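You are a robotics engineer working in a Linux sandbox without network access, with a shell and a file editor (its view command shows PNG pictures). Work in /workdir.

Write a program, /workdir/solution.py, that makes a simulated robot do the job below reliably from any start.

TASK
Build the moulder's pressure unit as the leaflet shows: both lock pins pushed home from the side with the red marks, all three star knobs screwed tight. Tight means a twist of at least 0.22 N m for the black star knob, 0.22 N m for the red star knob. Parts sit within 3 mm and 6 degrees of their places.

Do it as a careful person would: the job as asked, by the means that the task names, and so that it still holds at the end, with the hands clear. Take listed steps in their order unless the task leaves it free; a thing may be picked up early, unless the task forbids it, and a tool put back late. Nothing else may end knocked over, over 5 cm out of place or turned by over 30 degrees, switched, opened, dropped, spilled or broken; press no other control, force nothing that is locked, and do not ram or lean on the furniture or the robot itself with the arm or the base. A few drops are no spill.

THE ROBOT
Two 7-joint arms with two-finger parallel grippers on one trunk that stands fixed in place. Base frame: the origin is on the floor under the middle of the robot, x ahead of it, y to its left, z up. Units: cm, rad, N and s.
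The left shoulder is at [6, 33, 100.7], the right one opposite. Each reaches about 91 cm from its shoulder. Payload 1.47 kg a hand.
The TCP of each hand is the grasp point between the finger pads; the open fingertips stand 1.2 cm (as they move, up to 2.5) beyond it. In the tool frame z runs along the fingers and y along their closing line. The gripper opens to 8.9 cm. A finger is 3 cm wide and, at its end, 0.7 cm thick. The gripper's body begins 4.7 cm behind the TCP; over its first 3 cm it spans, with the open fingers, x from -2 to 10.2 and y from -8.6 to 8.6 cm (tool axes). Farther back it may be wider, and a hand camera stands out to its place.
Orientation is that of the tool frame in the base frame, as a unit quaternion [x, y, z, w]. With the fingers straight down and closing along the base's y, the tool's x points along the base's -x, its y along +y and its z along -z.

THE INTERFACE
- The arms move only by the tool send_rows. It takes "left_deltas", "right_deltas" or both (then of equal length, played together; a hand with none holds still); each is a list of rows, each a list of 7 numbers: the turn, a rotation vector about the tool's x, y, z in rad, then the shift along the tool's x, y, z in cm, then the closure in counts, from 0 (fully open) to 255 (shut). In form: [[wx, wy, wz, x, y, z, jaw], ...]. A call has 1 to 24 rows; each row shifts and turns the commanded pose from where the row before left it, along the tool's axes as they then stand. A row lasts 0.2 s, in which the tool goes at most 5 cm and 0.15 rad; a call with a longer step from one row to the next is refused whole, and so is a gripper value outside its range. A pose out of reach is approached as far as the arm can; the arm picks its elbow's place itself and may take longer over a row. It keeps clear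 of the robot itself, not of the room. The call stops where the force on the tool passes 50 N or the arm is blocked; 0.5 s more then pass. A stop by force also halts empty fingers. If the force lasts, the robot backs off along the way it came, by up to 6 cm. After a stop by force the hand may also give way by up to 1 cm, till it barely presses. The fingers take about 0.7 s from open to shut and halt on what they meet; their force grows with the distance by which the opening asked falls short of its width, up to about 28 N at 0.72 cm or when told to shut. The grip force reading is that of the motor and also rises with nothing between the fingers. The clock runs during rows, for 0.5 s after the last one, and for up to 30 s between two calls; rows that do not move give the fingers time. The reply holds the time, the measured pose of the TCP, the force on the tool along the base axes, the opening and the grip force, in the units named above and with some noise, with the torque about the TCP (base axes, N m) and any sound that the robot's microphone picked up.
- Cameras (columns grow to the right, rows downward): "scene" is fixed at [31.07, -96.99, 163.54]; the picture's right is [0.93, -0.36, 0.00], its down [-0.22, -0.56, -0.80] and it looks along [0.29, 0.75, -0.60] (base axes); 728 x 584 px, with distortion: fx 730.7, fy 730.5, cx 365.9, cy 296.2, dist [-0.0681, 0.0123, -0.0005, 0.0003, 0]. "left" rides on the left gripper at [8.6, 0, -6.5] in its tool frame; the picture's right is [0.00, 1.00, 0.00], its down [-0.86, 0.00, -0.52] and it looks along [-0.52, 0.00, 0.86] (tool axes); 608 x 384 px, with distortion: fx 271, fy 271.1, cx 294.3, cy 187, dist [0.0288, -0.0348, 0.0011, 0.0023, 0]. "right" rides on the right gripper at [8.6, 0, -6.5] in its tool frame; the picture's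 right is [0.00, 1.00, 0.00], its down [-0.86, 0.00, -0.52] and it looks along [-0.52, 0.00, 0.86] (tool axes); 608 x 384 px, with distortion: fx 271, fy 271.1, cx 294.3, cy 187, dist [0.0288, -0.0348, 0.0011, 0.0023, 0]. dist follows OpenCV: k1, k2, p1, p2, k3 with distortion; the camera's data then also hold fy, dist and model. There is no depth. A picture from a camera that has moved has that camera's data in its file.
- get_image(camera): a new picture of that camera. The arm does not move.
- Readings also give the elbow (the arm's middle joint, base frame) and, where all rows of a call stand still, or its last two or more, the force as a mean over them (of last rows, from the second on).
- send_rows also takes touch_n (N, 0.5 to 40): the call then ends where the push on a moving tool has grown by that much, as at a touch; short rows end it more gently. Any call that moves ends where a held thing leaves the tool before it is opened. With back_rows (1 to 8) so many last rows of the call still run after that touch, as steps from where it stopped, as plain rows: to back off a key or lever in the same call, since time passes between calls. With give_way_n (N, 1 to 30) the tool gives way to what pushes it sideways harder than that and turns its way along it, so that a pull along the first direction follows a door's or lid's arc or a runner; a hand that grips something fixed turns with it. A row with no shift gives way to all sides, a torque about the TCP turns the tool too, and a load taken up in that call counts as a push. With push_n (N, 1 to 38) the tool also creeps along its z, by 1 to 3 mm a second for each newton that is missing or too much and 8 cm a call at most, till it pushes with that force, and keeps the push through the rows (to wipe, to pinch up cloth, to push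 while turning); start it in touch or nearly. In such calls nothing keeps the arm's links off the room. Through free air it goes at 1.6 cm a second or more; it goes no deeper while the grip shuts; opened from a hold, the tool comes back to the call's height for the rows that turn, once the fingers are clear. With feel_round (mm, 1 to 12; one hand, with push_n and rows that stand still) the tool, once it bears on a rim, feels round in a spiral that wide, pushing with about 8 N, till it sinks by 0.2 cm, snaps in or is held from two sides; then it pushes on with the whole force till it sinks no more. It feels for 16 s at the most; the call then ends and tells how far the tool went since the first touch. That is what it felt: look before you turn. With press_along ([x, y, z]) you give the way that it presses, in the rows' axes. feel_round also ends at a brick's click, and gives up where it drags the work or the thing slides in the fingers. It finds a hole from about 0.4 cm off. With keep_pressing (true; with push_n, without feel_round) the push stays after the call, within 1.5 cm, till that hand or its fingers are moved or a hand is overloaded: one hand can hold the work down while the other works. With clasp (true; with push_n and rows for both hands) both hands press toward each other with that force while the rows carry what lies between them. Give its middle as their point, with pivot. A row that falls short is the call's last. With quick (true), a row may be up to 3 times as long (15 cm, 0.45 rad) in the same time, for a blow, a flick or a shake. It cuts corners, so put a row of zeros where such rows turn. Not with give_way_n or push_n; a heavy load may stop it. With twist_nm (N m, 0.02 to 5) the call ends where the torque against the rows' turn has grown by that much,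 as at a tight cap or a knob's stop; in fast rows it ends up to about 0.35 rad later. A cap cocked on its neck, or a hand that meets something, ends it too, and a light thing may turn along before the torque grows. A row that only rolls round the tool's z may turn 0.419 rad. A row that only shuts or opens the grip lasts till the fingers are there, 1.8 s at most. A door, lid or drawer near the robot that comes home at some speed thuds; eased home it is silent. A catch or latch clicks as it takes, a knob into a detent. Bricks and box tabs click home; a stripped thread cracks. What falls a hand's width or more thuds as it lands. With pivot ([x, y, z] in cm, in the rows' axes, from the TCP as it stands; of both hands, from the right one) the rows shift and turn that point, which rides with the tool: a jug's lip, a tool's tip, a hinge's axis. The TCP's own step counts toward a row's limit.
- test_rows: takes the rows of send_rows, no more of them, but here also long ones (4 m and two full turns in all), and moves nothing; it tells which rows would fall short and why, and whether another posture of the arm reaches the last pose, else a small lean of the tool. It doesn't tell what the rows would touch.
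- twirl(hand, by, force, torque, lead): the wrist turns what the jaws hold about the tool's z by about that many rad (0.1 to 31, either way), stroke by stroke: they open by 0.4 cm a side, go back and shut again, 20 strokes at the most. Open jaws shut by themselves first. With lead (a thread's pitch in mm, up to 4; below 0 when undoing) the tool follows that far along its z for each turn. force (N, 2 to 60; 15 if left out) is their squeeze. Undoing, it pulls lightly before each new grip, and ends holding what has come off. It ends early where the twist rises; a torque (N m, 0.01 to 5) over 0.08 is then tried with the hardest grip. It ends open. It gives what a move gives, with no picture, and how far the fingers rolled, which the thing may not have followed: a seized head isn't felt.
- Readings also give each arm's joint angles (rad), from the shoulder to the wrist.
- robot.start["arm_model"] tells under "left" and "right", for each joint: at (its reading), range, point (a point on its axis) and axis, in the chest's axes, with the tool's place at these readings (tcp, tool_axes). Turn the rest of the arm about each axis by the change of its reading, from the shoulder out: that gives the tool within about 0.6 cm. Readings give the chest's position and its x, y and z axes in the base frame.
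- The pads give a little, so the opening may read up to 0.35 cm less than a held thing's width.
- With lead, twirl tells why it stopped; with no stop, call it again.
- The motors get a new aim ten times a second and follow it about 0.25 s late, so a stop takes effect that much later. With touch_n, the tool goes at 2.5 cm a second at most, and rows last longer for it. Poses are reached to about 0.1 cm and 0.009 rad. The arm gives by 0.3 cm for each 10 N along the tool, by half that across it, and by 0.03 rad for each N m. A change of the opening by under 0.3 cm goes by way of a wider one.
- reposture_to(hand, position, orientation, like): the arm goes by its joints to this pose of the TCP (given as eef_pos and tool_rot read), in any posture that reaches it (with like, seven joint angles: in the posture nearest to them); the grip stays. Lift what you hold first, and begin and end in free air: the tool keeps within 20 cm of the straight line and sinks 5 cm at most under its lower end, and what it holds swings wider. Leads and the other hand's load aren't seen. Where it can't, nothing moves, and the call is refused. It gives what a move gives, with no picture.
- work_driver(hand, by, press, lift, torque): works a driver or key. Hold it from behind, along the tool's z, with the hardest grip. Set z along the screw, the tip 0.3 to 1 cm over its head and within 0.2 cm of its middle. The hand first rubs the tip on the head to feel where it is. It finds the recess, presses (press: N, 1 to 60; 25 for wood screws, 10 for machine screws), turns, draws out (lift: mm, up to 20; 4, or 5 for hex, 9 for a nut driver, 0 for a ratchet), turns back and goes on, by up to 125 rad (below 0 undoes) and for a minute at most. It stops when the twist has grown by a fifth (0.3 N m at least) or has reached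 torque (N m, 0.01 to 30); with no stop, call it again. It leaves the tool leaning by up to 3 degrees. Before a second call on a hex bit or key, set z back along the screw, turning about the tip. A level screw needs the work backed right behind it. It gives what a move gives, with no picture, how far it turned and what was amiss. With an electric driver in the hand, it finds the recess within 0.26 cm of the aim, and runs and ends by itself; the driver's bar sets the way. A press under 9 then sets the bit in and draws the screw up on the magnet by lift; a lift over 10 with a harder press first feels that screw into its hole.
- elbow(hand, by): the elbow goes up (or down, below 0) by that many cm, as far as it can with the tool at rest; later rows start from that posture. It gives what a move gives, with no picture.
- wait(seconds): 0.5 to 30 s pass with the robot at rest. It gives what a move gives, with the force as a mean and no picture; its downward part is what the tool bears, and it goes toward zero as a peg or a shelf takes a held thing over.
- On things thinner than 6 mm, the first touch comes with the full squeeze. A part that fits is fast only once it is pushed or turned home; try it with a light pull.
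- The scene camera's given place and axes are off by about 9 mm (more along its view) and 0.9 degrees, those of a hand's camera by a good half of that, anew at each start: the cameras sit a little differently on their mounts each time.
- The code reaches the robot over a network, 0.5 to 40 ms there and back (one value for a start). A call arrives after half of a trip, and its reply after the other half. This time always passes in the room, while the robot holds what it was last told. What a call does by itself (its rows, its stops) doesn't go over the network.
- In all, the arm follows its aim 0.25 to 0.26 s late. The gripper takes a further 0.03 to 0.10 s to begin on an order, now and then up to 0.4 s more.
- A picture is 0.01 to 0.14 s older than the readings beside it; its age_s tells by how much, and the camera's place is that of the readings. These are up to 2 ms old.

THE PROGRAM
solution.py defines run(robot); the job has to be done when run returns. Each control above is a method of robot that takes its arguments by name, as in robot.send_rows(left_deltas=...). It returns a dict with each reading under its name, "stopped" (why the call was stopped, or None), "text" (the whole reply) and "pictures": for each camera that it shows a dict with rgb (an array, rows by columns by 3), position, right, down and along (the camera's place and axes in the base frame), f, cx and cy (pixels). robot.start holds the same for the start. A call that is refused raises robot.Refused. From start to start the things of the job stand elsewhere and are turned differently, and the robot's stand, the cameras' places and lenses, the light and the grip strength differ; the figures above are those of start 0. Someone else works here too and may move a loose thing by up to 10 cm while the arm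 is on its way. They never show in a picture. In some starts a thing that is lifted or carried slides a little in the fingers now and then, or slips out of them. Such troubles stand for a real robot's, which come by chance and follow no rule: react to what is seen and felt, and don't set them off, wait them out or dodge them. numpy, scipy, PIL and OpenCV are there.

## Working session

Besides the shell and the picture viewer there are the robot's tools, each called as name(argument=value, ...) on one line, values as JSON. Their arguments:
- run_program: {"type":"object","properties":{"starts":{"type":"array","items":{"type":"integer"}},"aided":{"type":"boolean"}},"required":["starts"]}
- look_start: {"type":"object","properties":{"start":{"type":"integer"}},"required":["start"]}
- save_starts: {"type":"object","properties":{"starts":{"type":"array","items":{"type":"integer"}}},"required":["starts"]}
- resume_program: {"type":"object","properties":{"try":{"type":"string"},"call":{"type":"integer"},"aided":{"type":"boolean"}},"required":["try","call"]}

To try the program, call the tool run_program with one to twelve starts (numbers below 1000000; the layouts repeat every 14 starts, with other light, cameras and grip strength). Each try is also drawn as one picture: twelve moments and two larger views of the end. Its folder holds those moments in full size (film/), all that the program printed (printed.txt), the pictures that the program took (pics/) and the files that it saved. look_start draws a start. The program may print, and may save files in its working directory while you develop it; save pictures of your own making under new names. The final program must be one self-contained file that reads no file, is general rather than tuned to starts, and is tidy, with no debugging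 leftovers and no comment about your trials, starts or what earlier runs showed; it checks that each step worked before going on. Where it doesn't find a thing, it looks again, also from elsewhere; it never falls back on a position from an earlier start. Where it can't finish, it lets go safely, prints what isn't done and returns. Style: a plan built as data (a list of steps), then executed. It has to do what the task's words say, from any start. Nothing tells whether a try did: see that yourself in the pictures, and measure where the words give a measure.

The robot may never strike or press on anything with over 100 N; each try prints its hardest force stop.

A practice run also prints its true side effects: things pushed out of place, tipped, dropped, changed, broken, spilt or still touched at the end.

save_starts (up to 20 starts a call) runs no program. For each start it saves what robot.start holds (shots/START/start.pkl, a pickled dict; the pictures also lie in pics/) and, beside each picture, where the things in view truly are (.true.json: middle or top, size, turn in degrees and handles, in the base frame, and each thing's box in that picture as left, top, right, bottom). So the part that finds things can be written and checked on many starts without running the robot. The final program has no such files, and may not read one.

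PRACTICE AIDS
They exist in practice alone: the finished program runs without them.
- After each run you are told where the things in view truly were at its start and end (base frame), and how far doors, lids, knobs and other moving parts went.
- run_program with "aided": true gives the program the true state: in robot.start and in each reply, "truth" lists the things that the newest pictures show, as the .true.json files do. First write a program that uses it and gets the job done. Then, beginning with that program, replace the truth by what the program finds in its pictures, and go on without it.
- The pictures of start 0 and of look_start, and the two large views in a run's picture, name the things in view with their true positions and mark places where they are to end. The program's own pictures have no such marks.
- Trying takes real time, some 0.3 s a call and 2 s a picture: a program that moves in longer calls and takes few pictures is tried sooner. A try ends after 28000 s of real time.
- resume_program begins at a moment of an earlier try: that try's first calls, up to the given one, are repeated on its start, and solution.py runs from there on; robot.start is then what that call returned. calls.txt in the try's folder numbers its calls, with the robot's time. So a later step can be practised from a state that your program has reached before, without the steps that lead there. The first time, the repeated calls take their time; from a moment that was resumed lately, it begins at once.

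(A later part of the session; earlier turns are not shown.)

run_program(starts=[509,511,512,513,514,515,516,517,518,519], aided=false)

```text
start 509: the program ran to its end; ended at 1176 s after 773 calls; force stops 0; side effects: none; picture: runs/026_start509/film.png
truly, at the start (base frame, cm): moulder bed middle [65.5, 13.7, 77.0], turned 7.0 degrees; side guide middle [63.5, 59.4, 75.1], turned -47.0 degrees; bridge upright middle [59.5, -9.5, 80.2], turned -90.0 degrees; lock pin middle [60.9, -22.0, 76.3], turned -90.0 degrees; nylon washer middle [80.5, -10.5, 75.9], turned -90.0 degrees; side guide middle [78.2, 35.7, 76.1], turned 166.0 degrees; bridge upright middle [59.5, -16.0, 80.2], turned -90.0 degrees; lock pin middle [60.9, -27.0, 76.3], turned -90.0 degrees; nylon washer middle [80.5, -17.0, 75.9], turned -90.0 degrees; pressure plate middle [60.4, 36.8, 79.2], turned -175.0 degrees; gap sleeve middle [75.8, -14.9, 76.1], turned 38.0 degrees; bridge bar middle [81.5, 9.5, 76.5], turned -90.0 degrees; black star knob middle [73.6, -24.0, 76.3], turned -81.0 degrees; black star knob middle [57.2, -34.4, 75.3], turned -8.0 degrees; red star knob middle [64.0, -34.9, 75.3], turned -82.0 degrees; blue parts board middle [69.5, 9.5, 75.2], turned -90.0 degrees
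truly, at the end (base frame, cm): moulder bed middle [65.5, 13.7, 77.0], turned 7.0 degrees; side guide middle [71.5, 14.6, 77.4], turned -174.0 degrees; bridge upright middle [55.6, 12.6, 81.5], turned 6.0 degrees; lock pin middle [75.5, 14.7, 77.6], turned 7.0 degrees; nylon washer middle [55.7, 12.6, 85.0], turned -53.0 degrees; side guide middle [59.6, 13.1, 77.4], turned 7.0 degrees; bridge upright middle [75.4, 15.1, 81.5], turned 5.0 degrees; lock pin middle [55.6, 12.2, 77.6], turned 7.0 degrees; nylon washer middle [75.4, 15.1, 85.0], turned -47.0 degrees; pressure plate middle [65.5, 13.9, 82.1], turned -174.0 degrees; gap sleeve middle [65.6, 13.9, 82.7], turned 51.0 degrees; bridge bar middle [65.6, 13.9, 84.3], turned 8.0 degrees; black star knob middle [75.4, 15.1, 86.6], turned -13.0 degrees; black star knob middle [55.6, 12.6, 86.6], turned -22.0 degrees; red star knob middle [65.5, 13.9, 86.1], turned -76.0 degrees
put on the gap sleeve: the right hand was stopped: stopped in row 2 (right hand): the held thing left the tool; the commanded pose is now the measured one
The gap sleeve has left the fingers.
put on washer 1: the right arm did not get through: stopped (right hand): the held thing left the tool; the commanded pose is now the measured one
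The washer has left the fingers.
screw on black star knob 1: the fingers missed the black star knob
The pressure unit is built.

start 511: the program ran to its end; ended at 1035 s after 688 calls; force stops 0; side effects: none; picture: runs/026_start511/film.png
truly, at the start (base frame, cm): moulder bed middle [65.1, 3.5, 77.0], turned -90.0 degrees; side guide middle [75.3, 27.9, 76.1], turned -147.0 degrees; bridge upright middle [59.3, -15.6, 80.2], turned -90.0 degrees; lock pin middle [60.8, -28.1, 76.3], turned -90.0 degrees; nylon washer middle [80.3, -16.4, 75.9], turned -90.0 degrees; side guide middle [74.6, 50.6, 75.1], turned 55.0 degrees; bridge upright middle [59.4, -22.1, 80.2], turned -90.0 degrees; lock pin middle [60.9, -33.1, 76.3], turned -90.0 degrees; nylon washer middle [80.4, -22.9, 75.9], turned -90.0 degrees; pressure plate middle [56.7, 26.0, 79.2], turned 83.0 degrees; gap sleeve middle [69.2, -26.6, 76.1], turned 160.0 degrees; bridge bar middle [81.2, 3.6, 76.5], turned -90.0 degrees; black star knob middle [70.3, -15.5, 76.3], turned -90.0 degrees; black star knob middle [91.9, -18.5, 75.3], turned -146.0 degrees; red star knob middle [76.7, -32.9, 76.3], turned -129.0 degrees; blue parts board middle [69.2, 3.5, 75.2], turned -90.0 degrees
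truly, at the end (base frame, cm): moulder bed middle [65.1, 3.5, 77.0], turned -90.0 degrees; side guide middle [65.1, 9.5, 77.4], turned -90.0 degrees; bridge upright middle [65.2, -6.5, 81.5], turned -91.0 degrees; lock pin middle [64.7, 13.5, 77.6], turned -90.0 degrees; side guide middle [65.2, -2.6, 77.4], turned 90.0 degrees; nylon washer middle [65.2, -6.5, 85.0], turned -44.0 degrees; pressure plate middle [65.1, 3.5, 82.1], turned 89.0 degrees; bridge bar middle [65.1, 3.4, 84.3], turned -89.0 degrees; black star knob middle [65.2, -6.5, 86.6], turned -135.0 degrees; black star knob middle [65.1, 13.5, 86.6], turned -180.0 degrees; red star knob middle [65.1, 3.5, 86.1], turned -120.0 degrees
The pressure unit is built.

start 512: the program ran to its end; ended at 1070 s after 718 calls; force stops 0; side effects: none; picture: runs/026_start512/film.png
truly, at the start (base frame, cm): moulder bed middle [65.1, 8.9, 77.0], turned -90.0 degrees; side guide middle [73.5, 46.6, 76.1], turned 153.0 degrees; bridge upright middle [59.1, -10.1, 80.2], turned -90.0 degrees; lock pin middle [60.4, -22.6, 76.3], turned -90.0 degrees; nylon washer middle [80.1, -11.2, 75.9], turned -90.0 degrees; side guide middle [60.6, 51.9, 75.8], turned 149.0 degrees; bridge upright middle [59.0, -16.6, 80.2], turned -90.0 degrees; lock pin middle [60.4, -27.6, 76.3], turned -90.0 degrees; nylon washer middle [80.0, -17.7, 75.9], turned -90.0 degrees; pressure plate middle [74.8, 30.7, 79.2], turned -104.0 degrees; gap sleeve middle [66.3, -22.6, 76.1], turned -159.0 degrees; bridge bar middle [81.2, 8.8, 76.5], turned -90.0 degrees; black star knob middle [71.9, -20.8, 76.3], turned 122.0 degrees; black star knob middle [67.3, -28.6, 76.3], turned 143.0 degrees; red star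 knob middle [81.1, -36.3, 75.3], turned -99.0 degrees; blue parts board middle [69.2, 8.8, 75.2], turned -90.0 degrees
truly, at the end (base frame, cm): moulder bed middle [65.2, 8.9, 77.0], turned -90.0 degrees; side guide middle [65.2, 2.9, 77.4], turned 89.0 degrees; bridge upright middle [65.3, 18.9, 81.5], turned -92.0 degrees; lock pin middle [64.8, -1.1, 77.6], turned -90.0 degrees; nylon washer middle [65.3, 18.8, 85.0], turned -83.0 degrees; side guide middle [65.3, 14.9, 77.4], turned 89.0 degrees; bridge upright middle [65.2, -1.1, 81.5], turned -92.0 degrees; lock pin middle [64.9, 18.9, 77.6], turned -91.0 degrees; nylon washer middle [65.1, -1.2, 85.0], turned -61.0 degrees; pressure plate middle [65.3, 8.9, 82.1], turned -92.0 degrees; bridge bar middle [65.2, 8.8, 84.3], turned -90.0 degrees; black star knob middle [65.2, -1.1, 86.6], turned 109.0 degrees; black star knob middle [65.3, 18.9, 86.6], turned 174.0 degrees; red star knob middle [65.3, 8.9, 86.1], turned 154.0 degrees
The pressure unit is built.

start 513: the program ran to its end; ended at 1153 s after 777 calls; force stops 0; side effects: none; picture: runs/026_start513/film.png
truly, at the start (base frame, cm): moulder bed middle [65.4, 9.5, 77.0], turned -90.0 degrees; side guide middle [67.3, 54.6, 75.1], turned 62.0 degrees; bridge upright middle [59.5, -9.5, 80.2], turned -90.0 degrees; lock pin middle [60.9, -22.0, 76.3], turned -90.0 degrees; nylon washer middle [80.5, -10.5, 75.9], turned -90.0 degrees; side guide middle [54.1, 32.2, 76.1], turned -175.0 degrees; bridge upright middle [59.5, -16.0, 80.2], turned -90.0 degrees; lock pin middle [60.9, -27.0, 76.3], turned -90.0 degrees; nylon washer middle [80.5, -17.0, 75.9], turned -90.0 degrees; pressure plate middle [63.5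, 31.0, 79.2], turned -90.0 degrees; gap sleeve middle [75.7, -17.2, 76.1], turned 129.0 degrees; bridge bar middle [81.5, 9.5, 76.5], turned -90.0 degrees; black star knob middle [66.0, -14.9, 76.3], turned -153.0 degrees; black star knob middle [90.3, -29.2, 75.3], turned -163.0 degrees; red star knob middle [68.4, -7.7, 76.3], turned -59.0 degrees; blue parts board middle [69.5, 9.5, 75.2], turned -90.0 degrees
truly, at the end (base frame, cm): moulder bed middle [65.2, 9.5, 77.0], turned -90.0 degrees; side guide middle [65.3, 3.5, 77.4], turned 89.0 degrees; bridge upright middle [65.4, 19.4, 81.6], turned -91.0 degrees; lock pin middle [65.0, 19.5, 77.6], turned -90.0 degrees; nylon washer middle [65.4, 19.4, 85.0], turned -73.0 degrees; side guide middle [65.3, 15.5, 77.4], turned -91.0 degrees; bridge upright middle [65.3, -0.5, 81.6], turned -92.0 degrees; lock pin middle [64.9, -0.5, 77.6], turned -90.0 degrees; nylon washer middle [65.2, -0.5, 85.0], turned -61.0 degrees; pressure plate middle [65.4, 9.5, 82.1], turned -92.0 degrees; bridge bar middle [65.3, 9.4, 84.3], turned -90.0 degrees; black star knob middle [65.3, -0.5, 86.6], turned -159.0 degrees; black star knob middle [65.4, 19.4, 86.6], turned -141.0 degrees; red star knob middle [65.4, 9.5, 86.1], turned -118.0 degrees
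put on side guide 1: the fingers missed the side guide
lay in the pressure plate: the left arm did not get through: stopped (left hand): the held thing left the tool; the commanded pose is now the measured one
The pressure plate has left the fingers.
The pressure unit is built.

start 514: the program ran to its end; ended at 1064 s after 702 calls; force stops 0; side effects: none; picture: runs/026_start514/film.png
truly, at the start (base frame, cm): moulder bed middle [70.4, 10.9, 77.0], turned -91.0 degrees; side guide middle [54.5, 35.6, 76.1], turned 171.0 degrees; bridge upright middle [59.5, -4.5, 80.2], turned -90.0 degrees; lock pin middle [60.9, -17.0, 76.3], turned -90.0 degrees; nylon washer middle [80.5, -5.5, 75.9], turned -90.0 degrees; side guide middle [59.2, 54.7, 76.1], turned 30.0 degrees; bridge upright middle [59.5, -11.0, 80.2], turned -90.0 degrees; lock pin middle [60.9, -22.0, 76.3], turned -90.0 degrees; nylon washer middle [80.5, -12.0, 75.9], turned -90.0 degrees; pressure plate middle [68.7, 32.5, 79.2], turned 103.0 degrees; gap sleeve middle [84.7, -0.2, 76.1], turned 106.0 degrees; bridge bar middle [81.5, 14.5, 76.5], turned -90.0 degrees; black star knob middle [53.1, -24.8, 76.3], turned 114.0 degrees; black star knob middle [56.5, 7.1, 76.3], turned -44.0 degrees; red star knob middle [72.5, -26.7, 75.7], turned 70.0 degrees; blue parts board middle [69.5, 14.5, 75.2], turned -90.0 degrees
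truly, at the end (base frame, cm): moulder bed middle [70.4, 10.9, 77.0], turned -91.0 degrees; side guide middle [70.3, 4.9, 77.4], turned 88.0 degrees; bridge upright middle [70.8, 20.9, 81.5], turned -93.0 degrees; lock pin middle [69.9, 0.9, 77.6], turned -91.0 degrees; nylon washer middle [70.8, 20.9, 85.0], turned -91.0 degrees; side guide middle [70.6, 16.9, 77.4], turned 88.0 degrees; bridge upright middle [70.3, 0.9, 81.5], turned -93.0 degrees; lock pin middle [70.4, 20.9, 77.6], turned -92.0 degrees; nylon washer middle [70.3, 0.9, 85.0], turned -62.0 degrees; pressure plate middle [70.5, 10.9, 82.1], turned 87.0 degrees; bridge bar middle [70.6, 11.0, 84.3], turned -91.0 degrees; black star knob middle [70.8, 20.9, 86.6], turned 109.0 degrees; black star knob middle [70.3, 0.9, 86.6], turned -107.0 degrees; red star knob middle [70.5, 10.9, 86.1], turned 161.0 degrees
The pressure unit is built.

start 515: the program ran to its end; ended at 1020 s after 691 calls; force stops 0; side effects: none; picture: runs/026_start515/film.png
truly, at the start (base frame, cm): moulder bed middle [64.6, 8.6, 77.0], turned -179.0 degrees; side guide middle [64.1, 50.3, 76.0], turned 12.0 degrees; bridge upright middle [59.5, -9.5, 80.2], turned -90.0 degrees; lock pin middle [60.9, -22.0, 76.3], turned -90.0 degrees; nylon washer middle [80.5, -10.5, 75.9], turned -90.0 degrees; side guide middle [79.9, 32.9, 76.1], turned -180.0 degrees; bridge upright middle [59.5, -16.0, 80.2], turned -90.0 degrees; lock pin middle [60.9, -27.0, 76.3], turned -90.0 degrees; nylon washer middle [80.5, -17.0, 75.9], turned -90.0 degrees; pressure plate middle [60.1, 31.1, 79.2], turned 75.0 degrees; gap sleeve middle [54.5, -9.9, 76.1], turned 10.0 degrees; bridge bar middle [81.5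, 9.5, 76.5], turned -90.0 degrees; black star knob middle [70.5, -9.5, 76.3], turned -90.0 degrees; black star knob middle [73.3, -20.3, 76.3], turned 171.0 degrees; red star knob middle [59.6, -36.1, 75.3], turned 102.0 degrees; blue parts board middle [69.5, 9.5, 75.2], turned -90.0 degrees
truly, at the end (base frame, cm): moulder bed middle [64.6, 8.6, 77.0], turned -179.0 degrees; side guide middle [58.6, 8.4, 77.4], turned 180.0 degrees; bridge upright middle [74.6, 8.6, 81.5], turned 0.0 degrees; lock pin middle [54.6, 8.7, 77.6], turned -179.0 degrees; nylon washer middle [54.7, 8.3, 85.0], turned -60.0 degrees; side guide middle [70.6, 8.6, 77.4], turned -180.0 degrees; bridge upright middle [54.6, 8.4, 81.5], turned 0.0 degrees; lock pin middle [74.7, 9.0, 77.6], turned 180.0 degrees; nylon washer middle [74.6, 8.6, 85.0], turned -90.0 degrees; pressure plate middle [64.7, 8.5, 82.1], turned 0.0 degrees; gap sleeve middle [64.8, 8.5, 82.7], turned 9.0 degrees; bridge bar middle [64.7, 8.5, 84.3], turned 1.0 degrees; black star knob middle [74.6, 8.6, 86.6], turned -97.0 degrees; black star knob middle [54.6, 8.4, 86.6], turned 174.0 degrees; red star knob middle [64.7, 8.5, 86.1], turned 100.0 degrees
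The pressure unit is built.

start 516: the program ran to its end; ended at 1064 s after 720 calls; force stops 0; side effects: none; picture: runs/026_start516/film.png
truly, at the start (base frame, cm): moulder bed middle [69.7, 9.8, 77.0], turned -91.0 degrees; side guide middle [73.5, 31.2, 76.1], turned 179.0 degrees; bridge upright middle [59.5, -9.5, 80.2], turned -90.0 degrees; lock pin middle [60.9, -22.0, 76.3], turned -90.0 degrees; nylon washer middle [80.5, -10.5, 75.9], turned -90.0 degrees; side guide middle [60.6, 57.2, 75.1], turned 163.0 degrees; bridge upright middle [59.5, -16.0, 80.2], turned -90.0 degrees; lock pin middle [60.9, -27.0, 76.3], turned -90.0 degrees; nylon washer middle [80.5, -17.0, 75.9], turned -90.0 degrees; pressure plate middle [62.7, 34.8, 79.2], turned 6.0 degrees; gap sleeve middle [57.4, -33.4, 75.1], turned 49.0 degrees; bridge bar middle [81.5, 9.5, 76.5], turned -90.0 degrees; black star knob middle [77.1, -36.7, 75.3], turned -19.0 degrees; black star knob middle [75.5, -17.0, 76.3], turned -176.0 degrees; red star knob middle [91.2, -28.4, 75.3], turned -71.0 degrees; blue parts board middle [69.5, 9.5, 75.2], turned -90.0 degrees
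truly, at the end (base frame, cm): moulder bed middle [69.7, 9.8, 77.0], turned -91.0 degrees; side guide middle [69.9, 15.8, 77.4], turned -92.0 degrees; bridge upright middle [70.0, 19.8, 81.5], turned -92.0 degrees; lock pin middle [69.2, -0.1, 77.6], turned -92.0 degrees; nylon washer middle [69.7, -0.2, 85.0], turned -68.0 degrees; side guide middle [69.7, 3.8, 77.4], turned 88.0 degrees; bridge upright middle [69.6, -0.2, 81.5], turned -92.0 degrees; lock pin middle [69.7, 19.8, 77.6], turned -91.0 degrees; nylon washer middle [70.0, 19.8, 85.0], turned -60.0 degrees; pressure plate middle [69.8, 9.8, 82.1], turned -92.0 degrees; gap sleeve middle [69.8, 9.9, 82.7], turned 61.0 degrees; bridge bar middle [69.8, 9.9, 84.3], turned -90.0 degrees; black star knob middle [70.0, 19.8, 86.6], turned 16.0 degrees; black star knob middle [69.6, -0.2, 86.6], turned 172.0 degrees; red star knob middle [69.8, 9.8, 86.1], turned -82.0 degrees
The pressure unit is built.

start 517: the program ran to its end; ended at 1125 s after 737 calls; force stops 0; side effects: none; picture: runs/026_start517/film.png
truly, at the start (base frame, cm): moulder bed middle [65.4, 4.5, 77.0], turned -90.0 degrees; side guide middle [66.5, 36.5, 76.1], turned -90.0 degrees; bridge upright middle [59.5, -14.5, 80.2], turned -90.0 degrees; lock pin middle [60.9, -27.0, 76.3], turned -90.0 degrees; nylon washer middle [80.5, -15.5, 75.9], turned -90.0 degrees; side guide middle [67.9, 45.7, 75.9], turned -57.0 degrees; bridge upright middle [59.5, -21.0, 80.2], turned -90.0 degrees; lock pin middle [60.9, -32.0, 76.3], turned -90.0 degrees; nylon washer middle [80.5, -22.0, 75.9], turned -90.0 degrees; pressure plate middle [60.3, 28.2, 79.2], turned -179.0 degrees; gap sleeve middle [87.8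, -33.5, 75.1], turned 94.0 degrees; bridge bar middle [81.5, 4.5, 76.5], turned -90.0 degrees; black star knob middle [54.0, 13.7, 76.3], turned 163.0 degrees; black star knob middle [65.9, -41.3, 75.3], turned -120.0 degrees; red star knob middle [73.8, -27.2, 76.3], turned 75.0 degrees; blue parts board middle [69.5, 4.5, 75.2], turned -90.0 degrees
truly, at the end (base frame, cm): moulder bed middle [65.4, 4.5, 77.0], turned -90.0 degrees; side guide middle [65.6, 10.5, 77.4], turned -90.0 degrees; bridge upright middle [65.5, -5.5, 81.5], turned -91.0 degrees; lock pin middle [65.2, 14.6, 77.6], turned -91.0 degrees; nylon washer middle [65.5, 14.5, 85.0], turned -43.0 degrees; side guide middle [65.6, -1.5, 77.4], turned -90.0 degrees; bridge upright middle [65.5, 14.5, 81.5], turned -92.0 degrees; lock pin middle [65.1, -5.5, 77.6], turned -91.0 degrees; nylon washer middle [65.5, -5.5, 85.0], turned -60.0 degrees; pressure plate middle [65.5, 4.5, 82.1], turned 89.0 degrees; bridge bar middle [65.4, 4.5, 84.3], turned -90.0 degrees; black star knob middle [65.5, 14.5, 86.6], turned 151.0 degrees; black star knob middle [65.5, -5.5, 86.6], turned -118.0 degrees; red star knob middle [65.5, 4.5, 86.1], turned 77.0 degrees
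lay in the pressure plate: the left arm did not get through: stopped (left hand): the held thing left the tool; the commanded pose is now the measured one
The pressure plate has left the fingers.
put on washer 2: the right arm did not get through: stopped (right hand): the held thing left the tool; the commanded pose is now the measured one
The washer has left the fingers.
put on washer 2: the right arm did not get through: stopped (right hand): the held thing left the tool; the commanded pose is now the measured one
The washer has left the fingers.
The pressure unit is built.

start 518: the program ran to its end; ended at 1134 s after 778 calls; force stops 0; side effects: none; picture: runs/026_start518/film.png
truly, at the start (base frame, cm): moulder bed middle [66.0, 7.4, 77.0], turned 83.0 degrees; side guide middle [76.3, 39.7, 76.1], turned -119.0 degrees; bridge upright middle [59.5, -9.5, 80.2], turned -90.0 degrees; lock pin middle [60.9, -22.0, 76.3], turned -90.0 degrees; nylon washer middle [80.5, -10.5, 75.9], turned -90.0 degrees; side guide middle [62.2, 49.3, 76.1], turned 162.0 degrees; bridge upright middle [59.5, -16.0, 80.2], turned -90.0 degrees; lock pin middle [60.9, -27.0, 76.3], turned -90.0 degrees; nylon washer middle [80.5, -17.0, 75.9], turned -90.0 degrees; pressure plate middle [60.8, 29.7, 79.2], turned 174.0 degrees; gap sleeve middle [54.9, -19.1, 76.1], turned -53.0 degrees; bridge bar middle [81.5, 9.5, 76.5], turned -90.0 degrees; black star knob middle [74.7, -14.8, 76.3], turned 132.0 degrees; black star knob middle [75.1, -36.8, 75.3], turned -119.0 degrees; red star knob middle [91.2, -28.1, 75.3], turned -123.0 degrees; blue parts board middle [69.5, 9.5, 75.2], turned -90.0 degrees
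truly, at the end (base frame, cm): moulder bed middle [65.9, 7.4, 77.0], turned 83.0 degrees; side guide middle [66.6, 13.4, 77.4], turned -98.0 degrees; bridge upright middle [64.6, -2.5, 81.5], turned -98.0 degrees; lock pin middle [67.3, 17.3, 77.6], turned 83.0 degrees; nylon washer middle [66.9, 17.4, 85.0], turned 113.0 degrees; side guide middle [65.0, 1.5, 77.4], turned 83.0 degrees; bridge upright middle [67.0, 17.4, 81.5], turned -98.0 degrees; lock pin middle [64.9, -2.6, 77.6], turned 83.0 degrees; nylon washer middle [64.6, -2.5, 85.0], turned -67.0 degrees; pressure plate middle [65.8, 7.4, 82.1], turned 82.0 degrees; gap sleeve middle [65.9, 7.5, 82.7], turned -34.0 degrees; bridge bar middle [65.8, 7.4, 84.3], turned -96.0 degrees; black star knob middle [64.6, -2.5, 86.6], turned 111.0 degrees; black star knob middle [67.0, 17.4, 86.6], turned -83.0 degrees; red star knob middle [65.8, 7.4, 86.1], turned -113.0 degrees
put on washer 2: the washer slipped from the fingers
The washer has left the fingers.
The pressure unit is built.

start 519: the program ran to its end; ended at 1753 s after 1107 calls; force stops 0; side effects: none; picture: runs/026_start519/film.png
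truly, at the start (base frame, cm): moulder bed middle [65.4, 4.5, 77.0], turned -90.0 degrees; side guide middle [76.9, 24.7, 76.1], turned 10.0 degrees; bridge upright middle [59.5, -14.5, 80.2], turned -90.0 degrees; lock pin middle [60.9, -27.0, 76.3], turned -90.0 degrees; nylon washer middle [80.5, -15.5, 75.9], turned -90.0 degrees; side guide middle [63.3, 51.4, 75.1], turned -119.0 degrees; bridge upright middle [59.5, -21.0, 80.2], turned -90.0 degrees; lock pin middle [60.9, -32.0, 76.3], turned -90.0 degrees; nylon washer middle [80.5, -22.0, 75.9], turned -90.0 degrees; pressure plate middle [63.5, 26.0, 79.2], turned -90.0 degrees; gap sleeve middle [83.4, -28.9, 76.1], turned -44.0 degrees; bridge bar middle [81.5, 4.5, 76.5], turned -90.0 degrees; black star knob middle [59.5, -40.3, 75.3], turned 138.0 degrees; black star knob middle [75.1, -28.9, 76.3], turned 120.0 degrees; red star knob middle [74.0, -15.7, 76.3], turned 90.0 degrees
truly, at the end (base frame, cm): moulder bed middle [65.4, 4.4, 77.0], turned -90.0 degrees; side guide middle [65.6, 10.5, 77.4], turned 90.0 degrees; nylon washer middle [80.5, -15.5, 75.9], turned -90.0 degrees; side guide middle [65.4, -1.5, 77.4], turned -91.0 degrees; bridge upright middle [65.6, 14.4, 81.5], turned -90.0 degrees; nylon washer middle [80.5, -22.0, 75.9], turned -90.0 degrees; pressure plate middle [88.4, 29.9, 77.8], turned 9.0 degrees; gap sleeve middle [83.4, -28.9, 76.1], turned -44.0 degrees; bridge bar middle [83.4, 3.6, 76.2], turned -113.0 degrees; black star knob middle [59.5, -40.3, 75.3], turned 138.0 degrees; black star knob middle [75.1, -28.9, 76.3], turned 120.0 degrees
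put on side guide 1: the left arm did not get through: None
put on side guide 2: the left hand was stopped: the hand fell short
put on side guide 2: there is no way to bring the side guide to its place
put on side guide 2: the fingers met something by the side guide
put on side guide 2: there is no way to bring the side guide to its place
lay in the pressure plate: the pressure plate is not where it was
lay in the pressure plate: there is no way to take the pressure plate
lay in the pressure plate: there is no way to take the pressure plate
lay in the pressure plate: there is no way to take the pressure plate
lay in the pressure plate: there is no way to take the pressure plate
lay in the pressure plate: there is no way to take the pressure plate
lay in the pressure plate: there is no way to take the pressure plate
Not done: lay in the pressure plate; put on the gap sleeve; put on the bridge bar; put on washer 1; put on washer 2; screw on black star knob 1; screw on black star knob 2; screw on the red star knob; check lock pin 1; check lock pin 2
```

```bash
cd /workdir && cmp solution.py tmp/solution_026.py && echo same && ls runs/026_start519 runs/026_start519/pics | head -30 && cat runs/026_start519/printed.txt && wc runs/026_start519/calls.txt && sed -n 1,5p runs/026_start519/calls.txt | cut -c1-300; cat tmp/seq.py tmp/last.py
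```

```text
same
runs/026_start519:
calls.txt
film
film.png
pics
printed.txt
solution.py

runs/026_start519/pics:
000_left.json
000_left.png
000_right.json
000_right.png
000_scene.json
000_scene.png
005_left.json
005_left.png
008_left.json
008_left.png
012_left.json
012_left.png
016_left.json
016_left.png
019_left.json
019_left.png
023_left.json
023_left.png
027_left.json
027_left.png
030_left.json
put on side guide 1: the left arm did not get through: None
put on side guide 2: the left hand was stopped: the hand fell short
put on side guide 2: there is no way to bring the side guide to its place
put on side guide 2: the fingers met something by the side guide
put on side guide 2: there is no way to bring the side guide to its place
lay in the pressure plate: the pressure plate is not where it was
lay in the pressure plate: there is no way to take the pressure plate
lay in the pressure plate: there is no way to take the pressure plate
lay in the pressure plate: there is no way to take the pressure plate
lay in the pressure plate: there is no way to take the pressure plate
lay in the pressure plate: there is no way to take the pressure plate
lay in the pressure plate: there is no way to take the pressure plate
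Not done: lay in the pressure plate; put on the gap sleeve; put on the bridge bar; put on washer 1; put on washer 2; screw on black star knob 1; screw on black star knob 2; screw on the red star knob; check lock pin 1; check lock pin 2
 1106  4424 24298 runs/026_start519/calls.txt
1 3.1 s reposture_to
2 6.0 s reposture_to
3 7.0 s wait
4 7.0 s get_image
5 9.4 s reposture_to
import glob,sys,cv2,numpy as np
run=sys.argv[1]; a,b,step=map(int,sys.argv[2:5])
fs=sorted([f for f in glob.glob(f'/workdir/runs/{run}/pics/*.png') if 'scene' not in f],key=lambda f:int(f.split('/')[-1].split('_')[0]))[2:]
ts=[l.split()[1] for l in open(f'/workdir/runs/{run}/calls.txt') if 'get_image' in l]
ims=[]
for k in range(a,min(b,len(fs)),step):
    im=cv2.resize(cv2.imread(fs[k]),None,fx=.52,fy=.52,interpolation=cv2.INTER_AREA); cv2.putText(im,f'{k} {ts[k]}s '+fs[k].split('_')[-1][0],(4,14),0,.5,(0,255,255),2); ims.append(im)
while len(ims)%6: ims.append(ims[0]*0)
cv2.imwrite('/workdir/tmp/a.png',np.vstack([np.hstack(ims[i:i+6]) for i in range(0,len(ims),6)]))
import glob,sys,cv2,numpy as np,re
ims=[]
for run in sys.argv[2:]:
    fs=sorted([f for f in glob.glob(f'/workdir/runs/{run}/pics/*.png') if 'scene' not in f],key=lambda f:int(f.split('/')[-1].split('_')[0]))
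    for k in eval(sys.argv[1]):
        im=cv2.imread(fs[k])[0:330,70:530].copy(); cv2.putText(im,run[-3:]+' '+fs[k].split('/')[-1],(4,16),0,.55,(0,255,255),2); ims.append(im)
while len(ims)%4: ims.append(ims[0]*0)
cv2.imwrite('/workdir/tmp/a.png',np.vstack([np.hstack(ims[i:i+4]) for i in range(0,len(ims),4)]))
```

View /workdir/runs/026_start519/film.png

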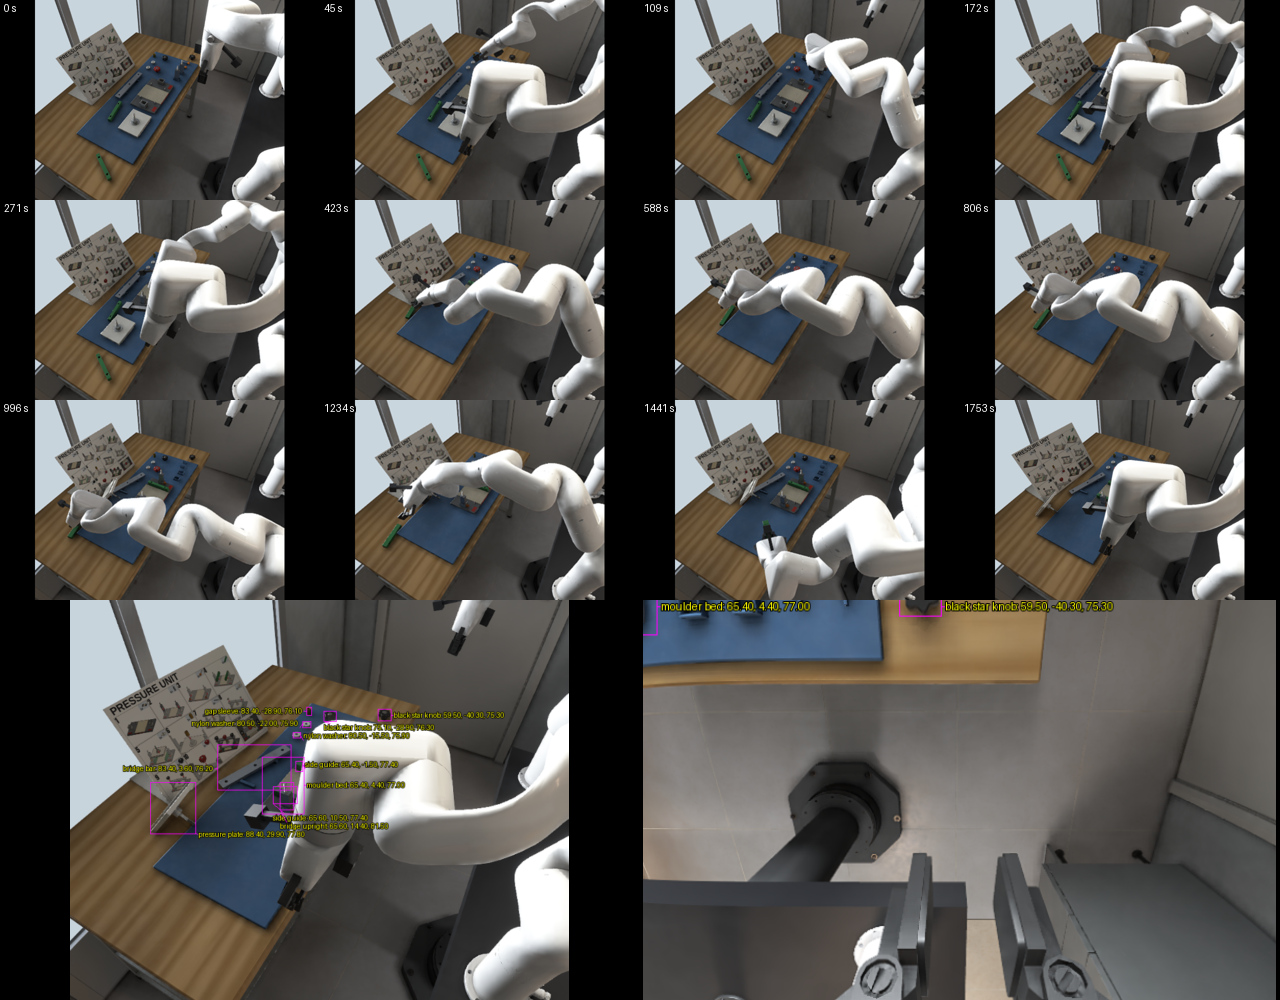

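```bash
cd /workdir && grep -c get_image runs/026_start519/calls.txt; python tmp/seq.py 026_start519 30 72 1; ls runs/026_start519/film
```

```text
222
00_0s.png
01_45s.png
02_109s.png
03_172s.png
04_271s.png
05_423s.png
06_588s.png
07_806s.png
08_996s.png
09_1234s.png
10_1441s.png
11_1753s.png
```

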